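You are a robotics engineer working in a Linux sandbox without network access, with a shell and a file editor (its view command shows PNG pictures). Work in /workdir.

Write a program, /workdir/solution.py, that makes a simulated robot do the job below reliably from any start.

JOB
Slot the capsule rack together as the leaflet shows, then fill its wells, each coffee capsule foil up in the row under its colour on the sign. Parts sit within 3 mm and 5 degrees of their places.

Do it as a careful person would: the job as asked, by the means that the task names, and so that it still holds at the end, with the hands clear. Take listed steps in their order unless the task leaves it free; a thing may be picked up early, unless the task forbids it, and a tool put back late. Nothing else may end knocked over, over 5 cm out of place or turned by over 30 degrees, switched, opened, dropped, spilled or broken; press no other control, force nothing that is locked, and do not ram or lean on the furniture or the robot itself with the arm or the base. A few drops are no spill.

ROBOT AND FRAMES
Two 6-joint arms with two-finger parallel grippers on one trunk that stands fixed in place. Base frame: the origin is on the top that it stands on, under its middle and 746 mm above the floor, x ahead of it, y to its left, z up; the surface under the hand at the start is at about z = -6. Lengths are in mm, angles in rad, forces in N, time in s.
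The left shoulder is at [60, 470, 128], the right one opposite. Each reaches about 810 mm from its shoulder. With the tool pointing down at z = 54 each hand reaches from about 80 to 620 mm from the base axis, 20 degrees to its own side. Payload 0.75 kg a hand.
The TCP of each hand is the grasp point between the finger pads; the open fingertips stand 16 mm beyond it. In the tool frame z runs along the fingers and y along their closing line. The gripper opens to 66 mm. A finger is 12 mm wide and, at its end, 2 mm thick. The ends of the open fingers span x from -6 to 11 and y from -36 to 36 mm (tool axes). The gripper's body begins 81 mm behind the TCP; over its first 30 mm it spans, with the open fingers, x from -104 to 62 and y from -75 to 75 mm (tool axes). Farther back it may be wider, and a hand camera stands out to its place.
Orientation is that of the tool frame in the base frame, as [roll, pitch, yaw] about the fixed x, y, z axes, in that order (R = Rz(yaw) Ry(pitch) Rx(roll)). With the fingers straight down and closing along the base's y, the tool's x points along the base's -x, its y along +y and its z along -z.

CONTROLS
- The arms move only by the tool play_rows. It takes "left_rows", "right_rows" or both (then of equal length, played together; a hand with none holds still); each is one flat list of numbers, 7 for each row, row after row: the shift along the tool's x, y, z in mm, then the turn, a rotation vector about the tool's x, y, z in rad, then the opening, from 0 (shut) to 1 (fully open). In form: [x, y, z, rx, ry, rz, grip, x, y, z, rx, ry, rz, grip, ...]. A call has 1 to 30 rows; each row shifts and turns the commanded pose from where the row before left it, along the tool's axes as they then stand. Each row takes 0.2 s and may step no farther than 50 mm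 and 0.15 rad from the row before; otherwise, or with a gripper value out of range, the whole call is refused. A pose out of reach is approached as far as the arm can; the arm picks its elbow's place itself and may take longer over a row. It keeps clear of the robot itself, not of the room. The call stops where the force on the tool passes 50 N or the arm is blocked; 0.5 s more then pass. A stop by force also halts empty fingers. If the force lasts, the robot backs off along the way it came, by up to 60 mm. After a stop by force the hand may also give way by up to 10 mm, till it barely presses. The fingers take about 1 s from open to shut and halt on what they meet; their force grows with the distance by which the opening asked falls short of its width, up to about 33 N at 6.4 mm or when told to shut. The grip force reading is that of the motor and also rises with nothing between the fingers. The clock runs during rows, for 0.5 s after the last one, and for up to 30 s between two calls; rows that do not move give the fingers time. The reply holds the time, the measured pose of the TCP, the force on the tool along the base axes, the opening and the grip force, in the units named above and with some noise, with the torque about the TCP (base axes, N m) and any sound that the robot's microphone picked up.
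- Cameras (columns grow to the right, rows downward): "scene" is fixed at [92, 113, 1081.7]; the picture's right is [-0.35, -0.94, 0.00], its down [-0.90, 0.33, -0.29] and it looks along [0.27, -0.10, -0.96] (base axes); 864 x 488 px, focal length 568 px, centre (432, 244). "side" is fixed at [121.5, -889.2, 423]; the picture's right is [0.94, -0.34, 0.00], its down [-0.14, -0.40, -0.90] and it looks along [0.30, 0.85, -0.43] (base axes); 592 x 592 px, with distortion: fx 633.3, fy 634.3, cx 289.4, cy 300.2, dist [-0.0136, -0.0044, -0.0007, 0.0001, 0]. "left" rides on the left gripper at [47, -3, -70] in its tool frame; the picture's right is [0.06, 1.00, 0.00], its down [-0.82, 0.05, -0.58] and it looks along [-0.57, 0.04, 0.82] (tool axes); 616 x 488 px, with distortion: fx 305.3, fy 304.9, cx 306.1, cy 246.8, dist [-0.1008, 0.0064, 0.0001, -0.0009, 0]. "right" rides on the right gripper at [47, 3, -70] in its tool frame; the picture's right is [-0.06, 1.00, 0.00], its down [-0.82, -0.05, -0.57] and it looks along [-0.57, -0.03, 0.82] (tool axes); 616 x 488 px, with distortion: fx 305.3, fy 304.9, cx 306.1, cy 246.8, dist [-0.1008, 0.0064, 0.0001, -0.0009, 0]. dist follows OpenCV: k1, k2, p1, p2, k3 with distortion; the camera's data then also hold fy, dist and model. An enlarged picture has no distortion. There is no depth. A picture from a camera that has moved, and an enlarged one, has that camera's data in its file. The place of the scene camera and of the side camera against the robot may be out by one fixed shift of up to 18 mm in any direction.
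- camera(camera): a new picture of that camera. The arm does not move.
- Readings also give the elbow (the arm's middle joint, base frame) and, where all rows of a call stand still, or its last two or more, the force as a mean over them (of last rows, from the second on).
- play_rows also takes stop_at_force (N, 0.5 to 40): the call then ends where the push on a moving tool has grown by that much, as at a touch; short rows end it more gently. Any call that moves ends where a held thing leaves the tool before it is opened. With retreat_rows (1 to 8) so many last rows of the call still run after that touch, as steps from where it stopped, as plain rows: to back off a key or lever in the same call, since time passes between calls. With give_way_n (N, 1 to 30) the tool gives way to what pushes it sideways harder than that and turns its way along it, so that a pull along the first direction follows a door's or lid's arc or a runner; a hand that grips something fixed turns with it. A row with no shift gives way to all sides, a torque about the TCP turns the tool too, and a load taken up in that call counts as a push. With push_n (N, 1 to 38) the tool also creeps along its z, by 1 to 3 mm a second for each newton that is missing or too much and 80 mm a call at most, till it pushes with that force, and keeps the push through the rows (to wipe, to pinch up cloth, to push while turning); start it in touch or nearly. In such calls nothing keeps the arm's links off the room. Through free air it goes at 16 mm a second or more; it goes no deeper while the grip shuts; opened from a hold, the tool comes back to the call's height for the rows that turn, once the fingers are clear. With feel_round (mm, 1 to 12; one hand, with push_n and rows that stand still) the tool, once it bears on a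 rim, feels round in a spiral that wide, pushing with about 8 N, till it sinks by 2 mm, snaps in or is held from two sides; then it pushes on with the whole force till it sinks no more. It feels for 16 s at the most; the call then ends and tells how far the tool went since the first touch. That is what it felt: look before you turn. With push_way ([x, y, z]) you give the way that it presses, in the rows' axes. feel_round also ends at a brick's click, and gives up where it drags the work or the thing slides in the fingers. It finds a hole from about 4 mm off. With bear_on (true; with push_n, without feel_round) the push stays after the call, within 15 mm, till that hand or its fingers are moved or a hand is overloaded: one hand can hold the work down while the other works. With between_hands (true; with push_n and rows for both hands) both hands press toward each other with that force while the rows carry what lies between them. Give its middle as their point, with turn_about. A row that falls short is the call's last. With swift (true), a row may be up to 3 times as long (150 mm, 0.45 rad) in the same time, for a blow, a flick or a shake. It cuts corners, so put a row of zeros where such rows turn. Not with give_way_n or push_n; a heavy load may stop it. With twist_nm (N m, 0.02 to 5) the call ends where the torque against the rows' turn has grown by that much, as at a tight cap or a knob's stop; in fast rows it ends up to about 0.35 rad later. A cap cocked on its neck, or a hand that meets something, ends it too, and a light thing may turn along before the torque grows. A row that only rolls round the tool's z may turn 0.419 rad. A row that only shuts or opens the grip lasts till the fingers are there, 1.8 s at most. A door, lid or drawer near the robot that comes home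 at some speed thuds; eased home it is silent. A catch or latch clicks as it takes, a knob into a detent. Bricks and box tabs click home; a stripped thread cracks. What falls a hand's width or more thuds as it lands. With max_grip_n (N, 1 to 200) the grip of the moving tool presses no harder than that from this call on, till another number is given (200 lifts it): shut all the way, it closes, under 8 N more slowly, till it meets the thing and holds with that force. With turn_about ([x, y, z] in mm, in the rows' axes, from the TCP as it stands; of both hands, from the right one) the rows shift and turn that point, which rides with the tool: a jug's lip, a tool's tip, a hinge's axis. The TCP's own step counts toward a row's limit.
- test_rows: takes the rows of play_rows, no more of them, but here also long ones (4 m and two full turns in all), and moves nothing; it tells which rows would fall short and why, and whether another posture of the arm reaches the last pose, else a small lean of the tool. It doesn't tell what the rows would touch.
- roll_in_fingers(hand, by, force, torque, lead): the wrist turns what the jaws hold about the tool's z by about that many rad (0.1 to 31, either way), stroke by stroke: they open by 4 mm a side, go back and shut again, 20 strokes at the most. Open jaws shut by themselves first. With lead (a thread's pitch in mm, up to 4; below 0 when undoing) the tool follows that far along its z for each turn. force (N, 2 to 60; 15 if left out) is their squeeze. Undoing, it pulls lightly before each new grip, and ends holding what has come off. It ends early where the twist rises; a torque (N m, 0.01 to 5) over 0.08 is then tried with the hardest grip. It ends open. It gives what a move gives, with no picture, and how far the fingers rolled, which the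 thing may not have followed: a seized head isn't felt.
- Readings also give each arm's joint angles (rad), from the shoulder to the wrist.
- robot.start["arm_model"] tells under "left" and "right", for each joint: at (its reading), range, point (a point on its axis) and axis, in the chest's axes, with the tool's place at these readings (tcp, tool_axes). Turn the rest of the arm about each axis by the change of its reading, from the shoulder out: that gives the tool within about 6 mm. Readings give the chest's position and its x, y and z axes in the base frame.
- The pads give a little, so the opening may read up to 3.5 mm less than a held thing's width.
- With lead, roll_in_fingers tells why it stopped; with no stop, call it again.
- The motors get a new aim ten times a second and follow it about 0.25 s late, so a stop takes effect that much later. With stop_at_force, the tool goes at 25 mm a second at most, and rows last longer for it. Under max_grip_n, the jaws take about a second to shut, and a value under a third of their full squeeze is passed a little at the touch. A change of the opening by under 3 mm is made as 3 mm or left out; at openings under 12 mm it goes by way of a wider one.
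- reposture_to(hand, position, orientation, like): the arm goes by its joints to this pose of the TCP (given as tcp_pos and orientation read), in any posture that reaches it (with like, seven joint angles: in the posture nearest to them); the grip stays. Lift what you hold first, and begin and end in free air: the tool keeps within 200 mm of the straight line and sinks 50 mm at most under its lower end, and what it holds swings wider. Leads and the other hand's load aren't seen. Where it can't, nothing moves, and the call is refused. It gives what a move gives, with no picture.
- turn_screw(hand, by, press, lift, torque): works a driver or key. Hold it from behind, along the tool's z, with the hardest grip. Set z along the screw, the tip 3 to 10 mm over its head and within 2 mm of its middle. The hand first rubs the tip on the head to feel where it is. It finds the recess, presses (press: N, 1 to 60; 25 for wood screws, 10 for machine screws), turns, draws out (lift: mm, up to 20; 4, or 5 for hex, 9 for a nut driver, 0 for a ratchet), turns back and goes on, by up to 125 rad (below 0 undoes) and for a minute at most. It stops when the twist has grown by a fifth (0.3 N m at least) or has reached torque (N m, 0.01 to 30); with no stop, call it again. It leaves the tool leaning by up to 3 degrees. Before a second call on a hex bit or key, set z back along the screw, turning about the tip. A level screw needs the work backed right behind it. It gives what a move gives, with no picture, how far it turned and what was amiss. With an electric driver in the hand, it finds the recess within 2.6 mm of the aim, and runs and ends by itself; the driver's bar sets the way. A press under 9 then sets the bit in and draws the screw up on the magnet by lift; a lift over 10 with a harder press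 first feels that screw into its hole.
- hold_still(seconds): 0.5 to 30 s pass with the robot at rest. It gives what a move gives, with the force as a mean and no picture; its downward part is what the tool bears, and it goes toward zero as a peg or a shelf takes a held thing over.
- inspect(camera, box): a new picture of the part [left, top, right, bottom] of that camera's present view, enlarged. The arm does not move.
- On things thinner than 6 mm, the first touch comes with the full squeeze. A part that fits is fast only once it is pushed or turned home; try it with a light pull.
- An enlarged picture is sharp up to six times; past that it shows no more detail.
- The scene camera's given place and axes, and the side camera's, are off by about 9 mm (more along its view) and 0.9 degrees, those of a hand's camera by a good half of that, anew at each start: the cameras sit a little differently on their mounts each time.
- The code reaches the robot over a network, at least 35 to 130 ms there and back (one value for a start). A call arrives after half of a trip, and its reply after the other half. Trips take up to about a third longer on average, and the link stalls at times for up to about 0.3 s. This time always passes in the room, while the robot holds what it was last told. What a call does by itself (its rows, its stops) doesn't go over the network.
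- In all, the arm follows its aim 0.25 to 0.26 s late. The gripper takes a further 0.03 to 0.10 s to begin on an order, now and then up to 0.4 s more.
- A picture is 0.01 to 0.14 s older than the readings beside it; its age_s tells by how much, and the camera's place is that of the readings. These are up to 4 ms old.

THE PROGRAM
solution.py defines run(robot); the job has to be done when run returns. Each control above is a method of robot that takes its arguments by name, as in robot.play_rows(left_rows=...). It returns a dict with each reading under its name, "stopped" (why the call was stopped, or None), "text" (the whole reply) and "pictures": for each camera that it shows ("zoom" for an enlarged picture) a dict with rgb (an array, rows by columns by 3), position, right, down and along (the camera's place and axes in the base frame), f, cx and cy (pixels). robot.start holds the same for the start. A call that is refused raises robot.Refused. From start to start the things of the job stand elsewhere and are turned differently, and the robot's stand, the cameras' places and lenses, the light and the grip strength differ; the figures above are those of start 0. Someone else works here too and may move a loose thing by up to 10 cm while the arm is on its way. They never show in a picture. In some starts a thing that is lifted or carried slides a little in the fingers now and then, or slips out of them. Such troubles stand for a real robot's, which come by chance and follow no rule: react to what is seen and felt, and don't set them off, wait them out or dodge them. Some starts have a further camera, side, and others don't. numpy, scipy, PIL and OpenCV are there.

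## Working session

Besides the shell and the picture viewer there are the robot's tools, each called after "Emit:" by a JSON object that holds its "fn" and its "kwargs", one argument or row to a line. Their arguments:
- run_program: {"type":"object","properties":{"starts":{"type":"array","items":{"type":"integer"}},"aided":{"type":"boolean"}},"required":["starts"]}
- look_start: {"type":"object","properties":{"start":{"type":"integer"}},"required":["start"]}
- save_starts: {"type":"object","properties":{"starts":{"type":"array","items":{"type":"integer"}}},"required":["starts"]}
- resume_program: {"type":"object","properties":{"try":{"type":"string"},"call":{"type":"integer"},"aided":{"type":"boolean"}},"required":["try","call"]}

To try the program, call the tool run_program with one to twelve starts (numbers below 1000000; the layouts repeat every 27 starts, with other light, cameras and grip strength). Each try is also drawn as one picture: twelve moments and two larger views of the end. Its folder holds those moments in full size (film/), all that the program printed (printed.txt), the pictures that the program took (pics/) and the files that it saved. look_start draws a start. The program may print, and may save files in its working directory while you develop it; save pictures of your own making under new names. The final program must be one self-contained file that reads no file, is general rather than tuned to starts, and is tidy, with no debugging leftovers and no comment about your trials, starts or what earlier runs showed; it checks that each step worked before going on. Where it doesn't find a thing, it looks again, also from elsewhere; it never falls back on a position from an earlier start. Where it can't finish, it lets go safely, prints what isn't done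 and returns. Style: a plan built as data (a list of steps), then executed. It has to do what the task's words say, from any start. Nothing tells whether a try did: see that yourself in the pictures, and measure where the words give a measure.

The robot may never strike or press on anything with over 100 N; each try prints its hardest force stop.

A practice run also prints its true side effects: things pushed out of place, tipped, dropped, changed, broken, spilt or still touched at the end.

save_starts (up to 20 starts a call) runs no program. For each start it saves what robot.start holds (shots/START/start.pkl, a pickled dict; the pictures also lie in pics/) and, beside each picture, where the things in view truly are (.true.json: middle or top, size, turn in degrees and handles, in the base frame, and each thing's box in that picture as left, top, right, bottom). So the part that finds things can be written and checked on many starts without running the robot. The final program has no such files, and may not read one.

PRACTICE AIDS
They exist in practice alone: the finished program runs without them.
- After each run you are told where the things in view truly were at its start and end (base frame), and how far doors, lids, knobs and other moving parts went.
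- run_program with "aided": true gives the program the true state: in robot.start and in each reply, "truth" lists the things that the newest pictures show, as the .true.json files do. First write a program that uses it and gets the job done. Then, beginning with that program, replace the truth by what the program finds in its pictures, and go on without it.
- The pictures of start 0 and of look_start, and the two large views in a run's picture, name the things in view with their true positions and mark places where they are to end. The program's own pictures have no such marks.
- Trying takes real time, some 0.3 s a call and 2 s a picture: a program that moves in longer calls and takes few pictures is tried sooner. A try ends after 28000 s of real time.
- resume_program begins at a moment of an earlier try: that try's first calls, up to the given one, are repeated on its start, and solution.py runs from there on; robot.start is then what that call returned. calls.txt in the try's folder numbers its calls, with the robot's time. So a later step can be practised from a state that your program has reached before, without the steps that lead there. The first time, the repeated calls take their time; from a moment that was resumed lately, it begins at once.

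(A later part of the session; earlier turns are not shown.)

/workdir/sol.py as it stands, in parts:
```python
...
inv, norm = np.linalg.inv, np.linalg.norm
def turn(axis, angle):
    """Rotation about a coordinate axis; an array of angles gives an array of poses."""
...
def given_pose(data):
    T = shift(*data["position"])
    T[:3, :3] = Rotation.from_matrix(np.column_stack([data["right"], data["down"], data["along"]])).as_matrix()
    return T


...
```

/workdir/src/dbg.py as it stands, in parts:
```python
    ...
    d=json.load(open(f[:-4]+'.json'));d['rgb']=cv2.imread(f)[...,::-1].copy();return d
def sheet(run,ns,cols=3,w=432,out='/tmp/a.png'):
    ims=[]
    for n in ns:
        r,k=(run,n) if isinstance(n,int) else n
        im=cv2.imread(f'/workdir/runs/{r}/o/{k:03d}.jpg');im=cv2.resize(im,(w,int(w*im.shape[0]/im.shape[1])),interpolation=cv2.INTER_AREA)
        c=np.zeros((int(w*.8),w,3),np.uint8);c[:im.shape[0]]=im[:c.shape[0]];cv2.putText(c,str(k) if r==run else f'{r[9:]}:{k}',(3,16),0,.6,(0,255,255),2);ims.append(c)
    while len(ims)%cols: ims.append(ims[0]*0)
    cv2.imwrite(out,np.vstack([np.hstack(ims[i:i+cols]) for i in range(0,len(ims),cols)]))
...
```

View /workdir/runs/031_start293/film.png

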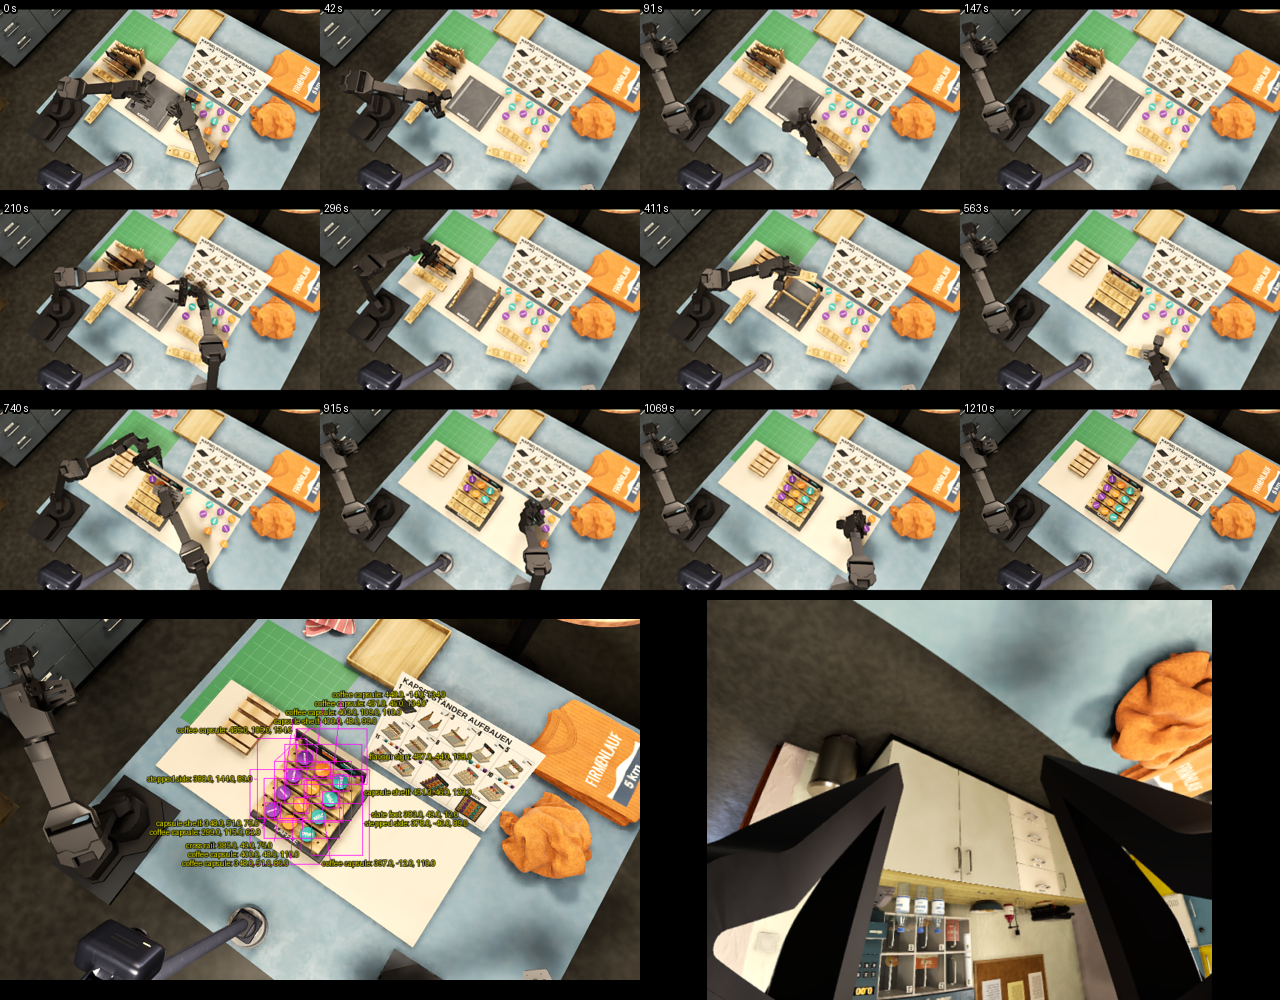

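```bash
cd /workdir && cat runs/031_start283/pics/994_zoom.json; cat > fin2 <<'E'
#!/usr/bin/env python
# fin2 batch start:x,y,z,yaw ... : last scene zooms redrawn in the true foot's frame
import sys,glob,json,re,cv2,numpy as np
b=sys.argv[1];ims=[]
for a in sys.argv[2:]:
    s,p=a.split(':');fx,fy,fz,yaw=map(float,p.split(','));yaw=np.radians(yaw)
    F=sorted(glob.glob(f'/workdir/runs/{b}_start{s}/pics/*_zoom.json'),key=lambda f:int(f.split('/')[-1].split('_')[0]))[-4:]
    x,y=np.meshgrid(np.arange(-135,135,.9),np.arange(150,-140,-.9))
    P=np.stack([fx+x*np.cos(yaw)-y*np.sin(yaw),fy+x*np.sin(yaw)+y*np.cos(yaw),fz+102+y*24/52],-1)
    out=np.zeros(x.shape+(3,),np.uint8)
    for f in F:
        c=json.load(open(f))
        if c['position'][2]<800:continue
        im=cv2.imread(f[:-4]+'png');d=P-c['position'];z=d@c['along']
        u=(c['cx']+c['f']*(d@c['right'])/z).astype('f');v=(c['cy']+c['f']*(d@c['down'])/z).astype('f')
        m=(u>0)&(v>0)&(u<im.shape[1]-1)&(v<im.shape[0]-1)
        out[m]=cv2.remap(im,u,v,cv2.INTER_LINEAR)[m]
    cv2.putText(out,s,(2,16),0,.6,(0,0,255),2);ims.append(out)
while len(ims)%4:ims.append(ims[0]*0)
cv2.imwrite('/tmp/a.png',np.vstack([np.hstack(ims[i:i+4]) for i in range(0,len(ims),4)]))
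E
chmod +x fin2; ./fin2 031 283:425,11,14,-80 284:340,24,14,-78 285:455,55,8,-95 286:342,106,6,3 287:395,40,9,169 288:361,83,10,-97 289:446,76,10,-176 290:398,30,10,-112 291:384,84,12,-2 292:377,55,9,-97 293:383,49,12,-93 294:384,86,7,-83
```

```text
{"position": [309.5, -77.9, 188.3], "right": [-0.2249, 0.9742, 0.0176], "down": [0.7867, 0.1709, 0.5933], "along": [0.575, 0.1472, -0.8049], "f": 352.4, "cx": 334.2, "cy": 343.4, "age_s": 0.031}
```

View /tmp/a.png

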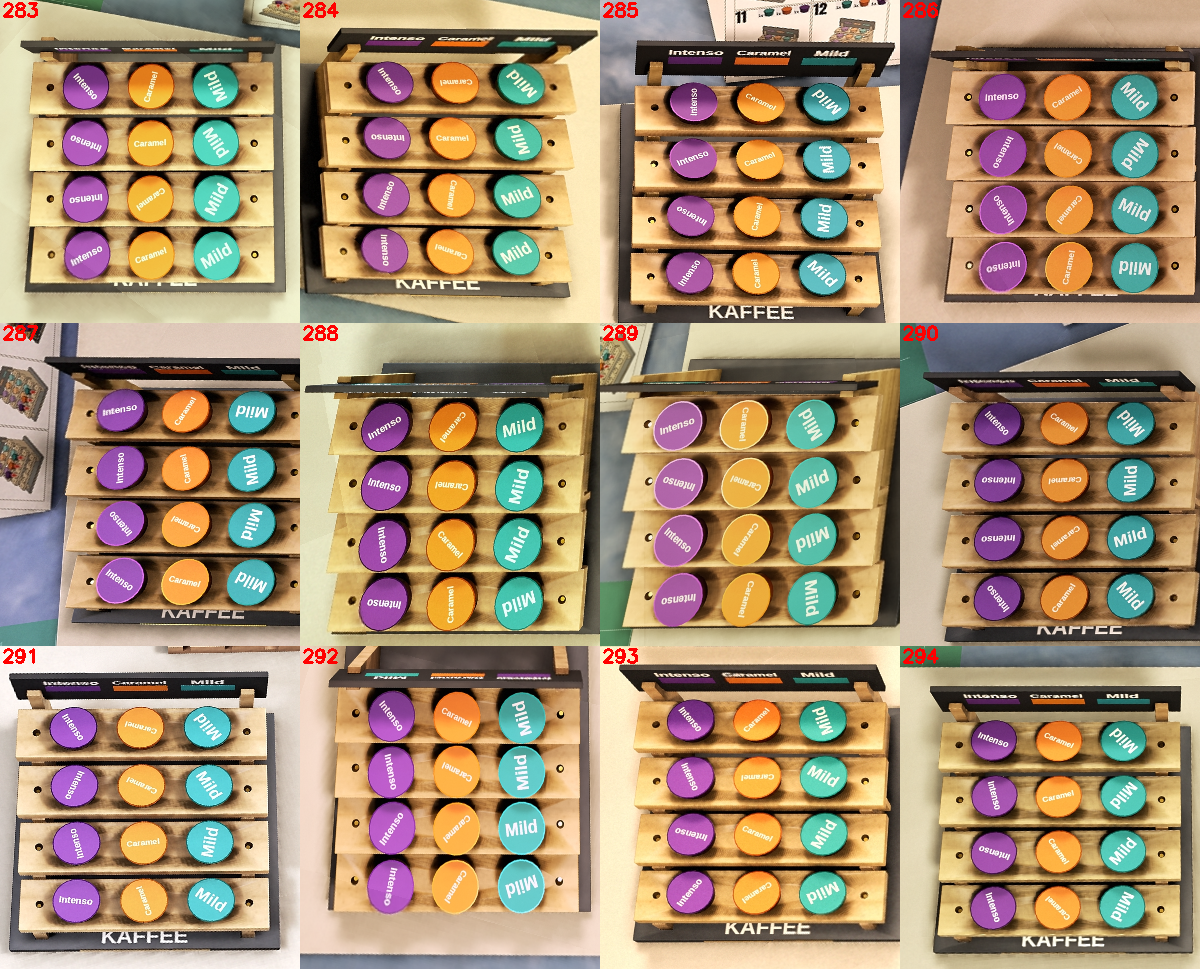

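```bash
cd /workdir && cat > t70.py <<'E'
import numpy as np, solution as S
T={
283:"f425,11,14,-80 s442,-82,91,10 s409,105,91,10 r426,11,77,-80 g528,30,170,-80 h493,24,125,100 c482,82,136 c441,15,112 c452,-44,112 h442,14,101,100 c431,74,112 c493,23,136 c504,-35,136 h391,6,77,100 c330,54,64 c340,-4,64",
284:"f340,24,14,-78 s360,-69,91,11 s322,117,91,11 r341,24,77,102 g443,44,170,-78 h408,37,125,102 c395,96,136 c357,29,112 c369,-30,112 h255,8,53,-79 c345,87,112 c408,37,136 c419,-21,136 h357,28,101,102 c243,67,64 c306,18,88",
285:"f455,55,8,-95 s447,-40,85,-5 s463,150,85,-5 r456,55,71,-95 g558,46,164,-95 h522,49,119,85 c476,113,106 c471,53,106 c466,-7,106 h471,53,95,85 c527,109,130 c522,48,130 c518,-11,130 h419,59,71,85 c374,124,58 c419,59,82",
286:"f342,106,6,3 s437,112,83,93 s247,102,83,93 r342,108,69,-177 g337,211,162,3 h339,175,117,-177 c279,172,128 c341,123,104 c399,178,128 h342,123,93,3 c282,121,104 c338,174,128 c402,126,104 h345,72,69,-177 c287,17,56 c345,72,80",
287:"f395,40,9,169 s303,59,86,-101 s489,21,86,-102 r395,39,73,-12 g374,-62,165,168 h383,-27,120,-12 c442,-39,131 c393,24,107 c335,37,107 h393,25,96,-12 c452,12,107 c383,-27,131 c324,-14,131 h403,74,72,-12 c473,113,59 c404,74,83",
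288:"f361,83,10,-97 s350,-11,87,-7 s373,178,87,-7 r363,83,73,83 g465,71,166,-97 h429,75,121,83 c437,134,132 c378,82,108 c371,21,108 h378,81,97,83 c333,148,84 c430,74,132 c422,15,132 h326,88,73,84 c385,140,108 c326,88,84",
289:"f446,76,10,-176 s542,83,87,-86 s352,69,87,-86 r447,74,73,-176 g454,-28,166,-176 h452,7,121,4 c508,64,108 c447,59,108 c393,3,132 h447,60,97,-176 c512,12,132 c453,7,132 c387,55,108 h444,111,73,4 c500,168,60 c444,110,84",
290:"f398,30,10,-112 s364,-59,87,-22 s434,118,87,-22 r400,29,73,-111 g496,-8,166,-112 h462,5,121,68 c484,61,132 c414,24,108 c392,-31,108 h414,24,97,-112 c437,80,108 c462,5,132 c440,-51,132 h366,43,73,68 c338,119,60 c316,63,60",
291:"f384,84,12,-2 s479,81,89,88 s289,87,89,88 r384,85,76,-2 g387,188,168,-2 h385,152,123,-2 c325,155,134 c384,101,110 c444,98,110 h384,101,99,178 c324,102,110 c385,152,134 c445,151,134 h383,49,75,178 c322,-1,62 c384,49,86",
292:"f377,55,9,-97 s367,-39,86,-7 s389,149,86,-7 r379,55,73,-97 g481,42,165,-97 h445,47,120,-97 c453,107,131 c395,54,107 c388,-6,107 h394,54,96,83 c401,114,107 c445,48,131 c438,-12,131 h343,59,72,83 c296,126,59 c343,60,83",
293:"f383,49,12,-93 s378,-46,89,-3 s388,144,89,-3 r385,49,75,-93 g487,44,168,-93 h451,46,123,87 c455,105,134 c400,48,110 c397,-12,110 h400,48,99,87 c403,109,110 c451,45,134 c448,-14,134 h348,51,75,87 c299,115,62 c348,51,86",
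294:"f384,86,7,-83 s396,-8,84,7 s373,180,84,7 r386,86,70,97 g488,98,163,-83 h452,94,118,97 c445,154,129 c400,88,105 c357,23,81 h400,88,94,97 c394,147,105 c451,94,129 c459,34,129 h298,76,46,97 c290,136,57 c349,82,81"}
sh=[(0,y,77+z+8.5) for y,z in zip(S.PINS,S.TREADS)]
seats=dict(s=[(-95,0,77),(95,0,77)],r=[(0,S.RAIL_SLOT,63)],g=[(0,S.SIGN_SLOT,156)],h=sh,c=[(x,y,z+11) for _,y,z in sh for x in(-60,0,60)])
for n,t in T.items():
    I=[(a[0],np.array(a[1:].split(','),float)) for a in t.split()];f=I[0][1];R=S.turn(2,np.radians(f[3]))[:3,:3]
    d=[(round(float(np.linalg.norm((v[:3]-f[:3])@R-seats[k],axis=1).min()),1),k) for k,v in I[1:]]
    a=[abs((v[3]-f[3]-(90 if k=='s' else 0)+m/2)%m-m/2) for k,v in I[1:] if len(v)>3 for m in [180 if k in 'rh' else 360]]
    print(n,'worst mm',max(d),'worst deg',max(a))
E
python t70.py; python - <<'E'
import glob,json,numpy as np,cv2
fx,fy,fz,yaw=377,55,9,np.radians(-97)
best=[]
x,z=np.meshgrid(np.arange(-130,130,.5),np.arange(190,60,-.5))
P=np.stack([fx+x*np.cos(yaw)-100*np.sin(yaw),fy+x*np.sin(yaw)+100*np.cos(yaw),fz+z],-1)
F=sorted(glob.glob('/workdir/runs/031_start292/pics/*.json'),key=lambda f:int(f.split('/')[-1].split('_')[0]))[-120:]
for f in F:
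    c=json.load(open(f))
    if c['position'][2]>800: continue
    im=cv2.imread(f[:-4]+'png');d=P[40:90]-c['position'];w=d@c['along']
    u=c['cx']+c['f']*(d@c['right'])/w;v=c['cy']+c['f']*(d@c['down'])/w
    m=(w>0)&(u>0)&(v>0)&(u<im.shape[1])&(v<im.shape[0])
    best.append((m.mean(),f))
best.sort();print(best[-3:])
ims=[cv2.imread(f[:-4]+'png') for _,f in best[-2:]]
cv2.imwrite('/tmp/a.png',np.hstack([cv2.resize(i,(int(i.shape[1]*480/i.shape[0]),480)) for i in ims]))
E
```

```text
283 worst mm (2.3, 'c') worst deg 0.0
284 worst mm (3.1, 'c') worst deg 1.0
285 worst mm (2.2, 'c') worst deg 0.0
286 worst mm (2.3, 'h') worst deg 0.0
287 worst mm (3.1, 'c') worst deg 1.0
288 worst mm (1.7, 'c') worst deg 1.0
289 worst mm (2.6, 'c') worst deg 0.0
290 worst mm (1.8, 's') worst deg 1.0
291 worst mm (1.8, 'c') worst deg 0.0
292 worst mm (2.5, 'c') worst deg 0.0
293 worst mm (1.7, 'c') worst deg 0.0
294 worst mm (1.8, 'c') worst deg 0.0
[(np.float64(0.0), '/workdir/runs/031_start292/pics/995_zoom.json'), (np.float64(0.0), '/workdir/runs/031_start292/pics/996_zoom.json'), (np.float64(0.060884615384615384), '/workdir/runs/031_start292/pics/857_zoom.json')]
```

View /tmp/a.png

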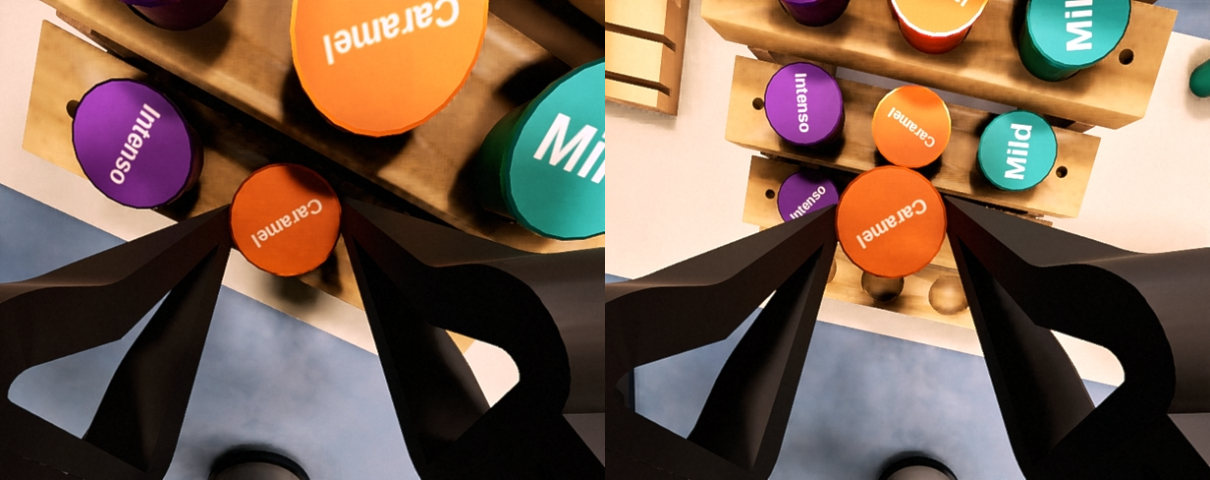

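```bash
cd /workdir && cat >> t70.py <<'E'
import collections
from scipy.optimize import least_squares
print('foot pose refined inside its rounding (0.5 mm, 0.5 deg); capsules also against their own shelf')
A=collections.defaultdict(list)
for n,t in T.items():
    I=[(a[0],np.array(a[1:].split(','),float)) for a in t.split()];f=I[0][1]
    def offs(p):
        R=S.turn(2,np.radians(f[3]+p[2]))[:3,:3];o=[]
        for k,v in I[1:]:
            d=(v[:3]-f[:3]-[p[0],p[1],0])@R-seats[k];o.append(d[np.argmin(np.linalg.norm(d,axis=1))])
        return np.array(o)
    p=least_squares(lambda p:offs([0,0,p[0]]).ravel(),[0],bounds=(-.5,.5)).x;o=offs([0,0,p[0]])
    for (k,v),d in zip(I[1:],o):A[k].append(d)
    well=[]
    for k,v in I[1:]:
        for k2,h in I[1:]:
            if k=='c' and k2=='h' and abs(v[2]-h[2]-11)<3:
                d=(v[:3]-h[:3])@S.turn(2,np.radians(h[3]))[:3,:3];well.append(np.hypot((d[0]+30)%60-30,d[1]))
    print(n,'dyaw %.2f'%p[0],{k:round(float(max(np.linalg.norm(d) for (kk,_),d in zip(I[1:],o) if kk==k)),1) for k in 'srghc'},'in well %.1f'%max(well))
for k,v in A.items():print(k,np.round(np.mean(v,0),2),np.round(np.std(v,0),2))
E
python t70.py | tail -18; python - <<'E'
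import glob,json,numpy as np,cv2
fx,fy,fz,yaw=377,55,9,np.radians(-97)
best=[]
x,z=np.meshgrid(np.arange(-100,100,5),np.arange(175,150,-5))
P=np.stack([fx+x*np.cos(yaw)-100*np.sin(yaw),fy+x*np.sin(yaw)+100*np.cos(yaw),fz+z],-1)
F=sorted(glob.glob('/workdir/runs/031_start292/pics/*.json'),key=lambda f:int(f.split('/')[-1].split('_')[0]))
for f in F[len(F)//2:]:
    c=json.load(open(f))
    if c['position'][2]>800 or c['position'][0]>430: continue
    im=cv2.imread(f[:-4]+'png');d=P-c['position'];w=d@c['along']
    u=c['cx']+c['f']*(d@c['right'])/w;v=c['cy']+c['f']*(d@c['down'])/w
    m=(w>0)&(u>0)&(v>0)&(u<im.shape[1])&(v<im.shape[0])
    best.append((m.mean(),f))
best.sort();print(best[-3:])
ims=[cv2.imread(f[:-4]+'png') for _,f in best[-2:]]
cv2.imwrite('/tmp/a.png',np.hstack([cv2.resize(i,(int(i.shape[1]*480/i.shape[0]),480)) for i in ims]))
E
```

```text
foot pose refined inside its rounding (0.5 mm, 0.5 deg); capsules also against their own shelf
283 dyaw 0.22 {'s': 1.0, 'r': 0.2, 'g': 0.8, 'h': 2.1, 'c': 2.3} in well 1.4
284 dyaw -0.50 {'s': 1.1, 'r': 0.2, 'g': 1.3, 'h': 2.0, 'c': 2.3} in well 1.6
285 dyaw -0.18 {'s': 0.7, 'r': 0.1, 'g': 0.7, 'h': 0.9, 'c': 1.8} in well 1.3
286 dyaw -0.21 {'s': 1.4, 'r': 1.0, 'g': 1.1, 'h': 2.4, 'c': 2.4} in well 1.4
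287 dyaw -0.49 {'s': 1.1, 'r': 1.0, 'g': 0.3, 'h': 1.7, 'c': 2.3} in well 1.0
288 dyaw -0.01 {'s': 0.8, 'r': 1.0, 'g': 1.0, 'h': 1.2, 'c': 1.7} in well 1.4
289 dyaw 0.47 {'s': 1.3, 'r': 1.4, 'g': 0.3, 'h': 1.5, 'c': 2.1} in well 1.2
290 dyaw 0.46 {'s': 1.2, 'r': 1.2, 'g': 1.3, 'h': 1.6, 'c': 2.2} in well 0.8
291 dyaw 0.49 {'s': 0.5, 'r': 1.0, 'g': 0.3, 'h': 1.2, 'c': 1.7} in well 1.1
292 dyaw 0.34 {'s': 1.1, 'r': 1.4, 'g': 1.2, 'h': 1.8, 'c': 2.3} in well 1.4
293 dyaw -0.10 {'s': 0.2, 'r': 1.0, 'g': 0.6, 'h': 1.1, 'c': 1.5} in well 1.3
294 dyaw -0.30 {'s': 1.0, 'r': 1.0, 'g': 0.7, 'h': 1.5, 'c': 2.0} in well 1.4
s [-0.22  0.46  0.  ] [0.45 0.56 0.  ]
r [-0.07  0.6   0.25] [0.29 0.52 0.43]
g [-0.01  0.51  0.  ] [0.54 0.49 0.  ]
h [-0.29  0.8   0.5 ] [0.61 0.66 0.  ]
c [-0.43  0.77  0.5 ] [0.76 0.73 0.  ]
[(np.float64(0.83), '/workdir/runs/031_start292/pics/604_zoom.json'), (np.float64(0.835), '/workdir/runs/031_start292/pics/653_zoom.json'), (np.float64(1.0), '/workdir/runs/031_start292/pics/648_zoom.json')]
```

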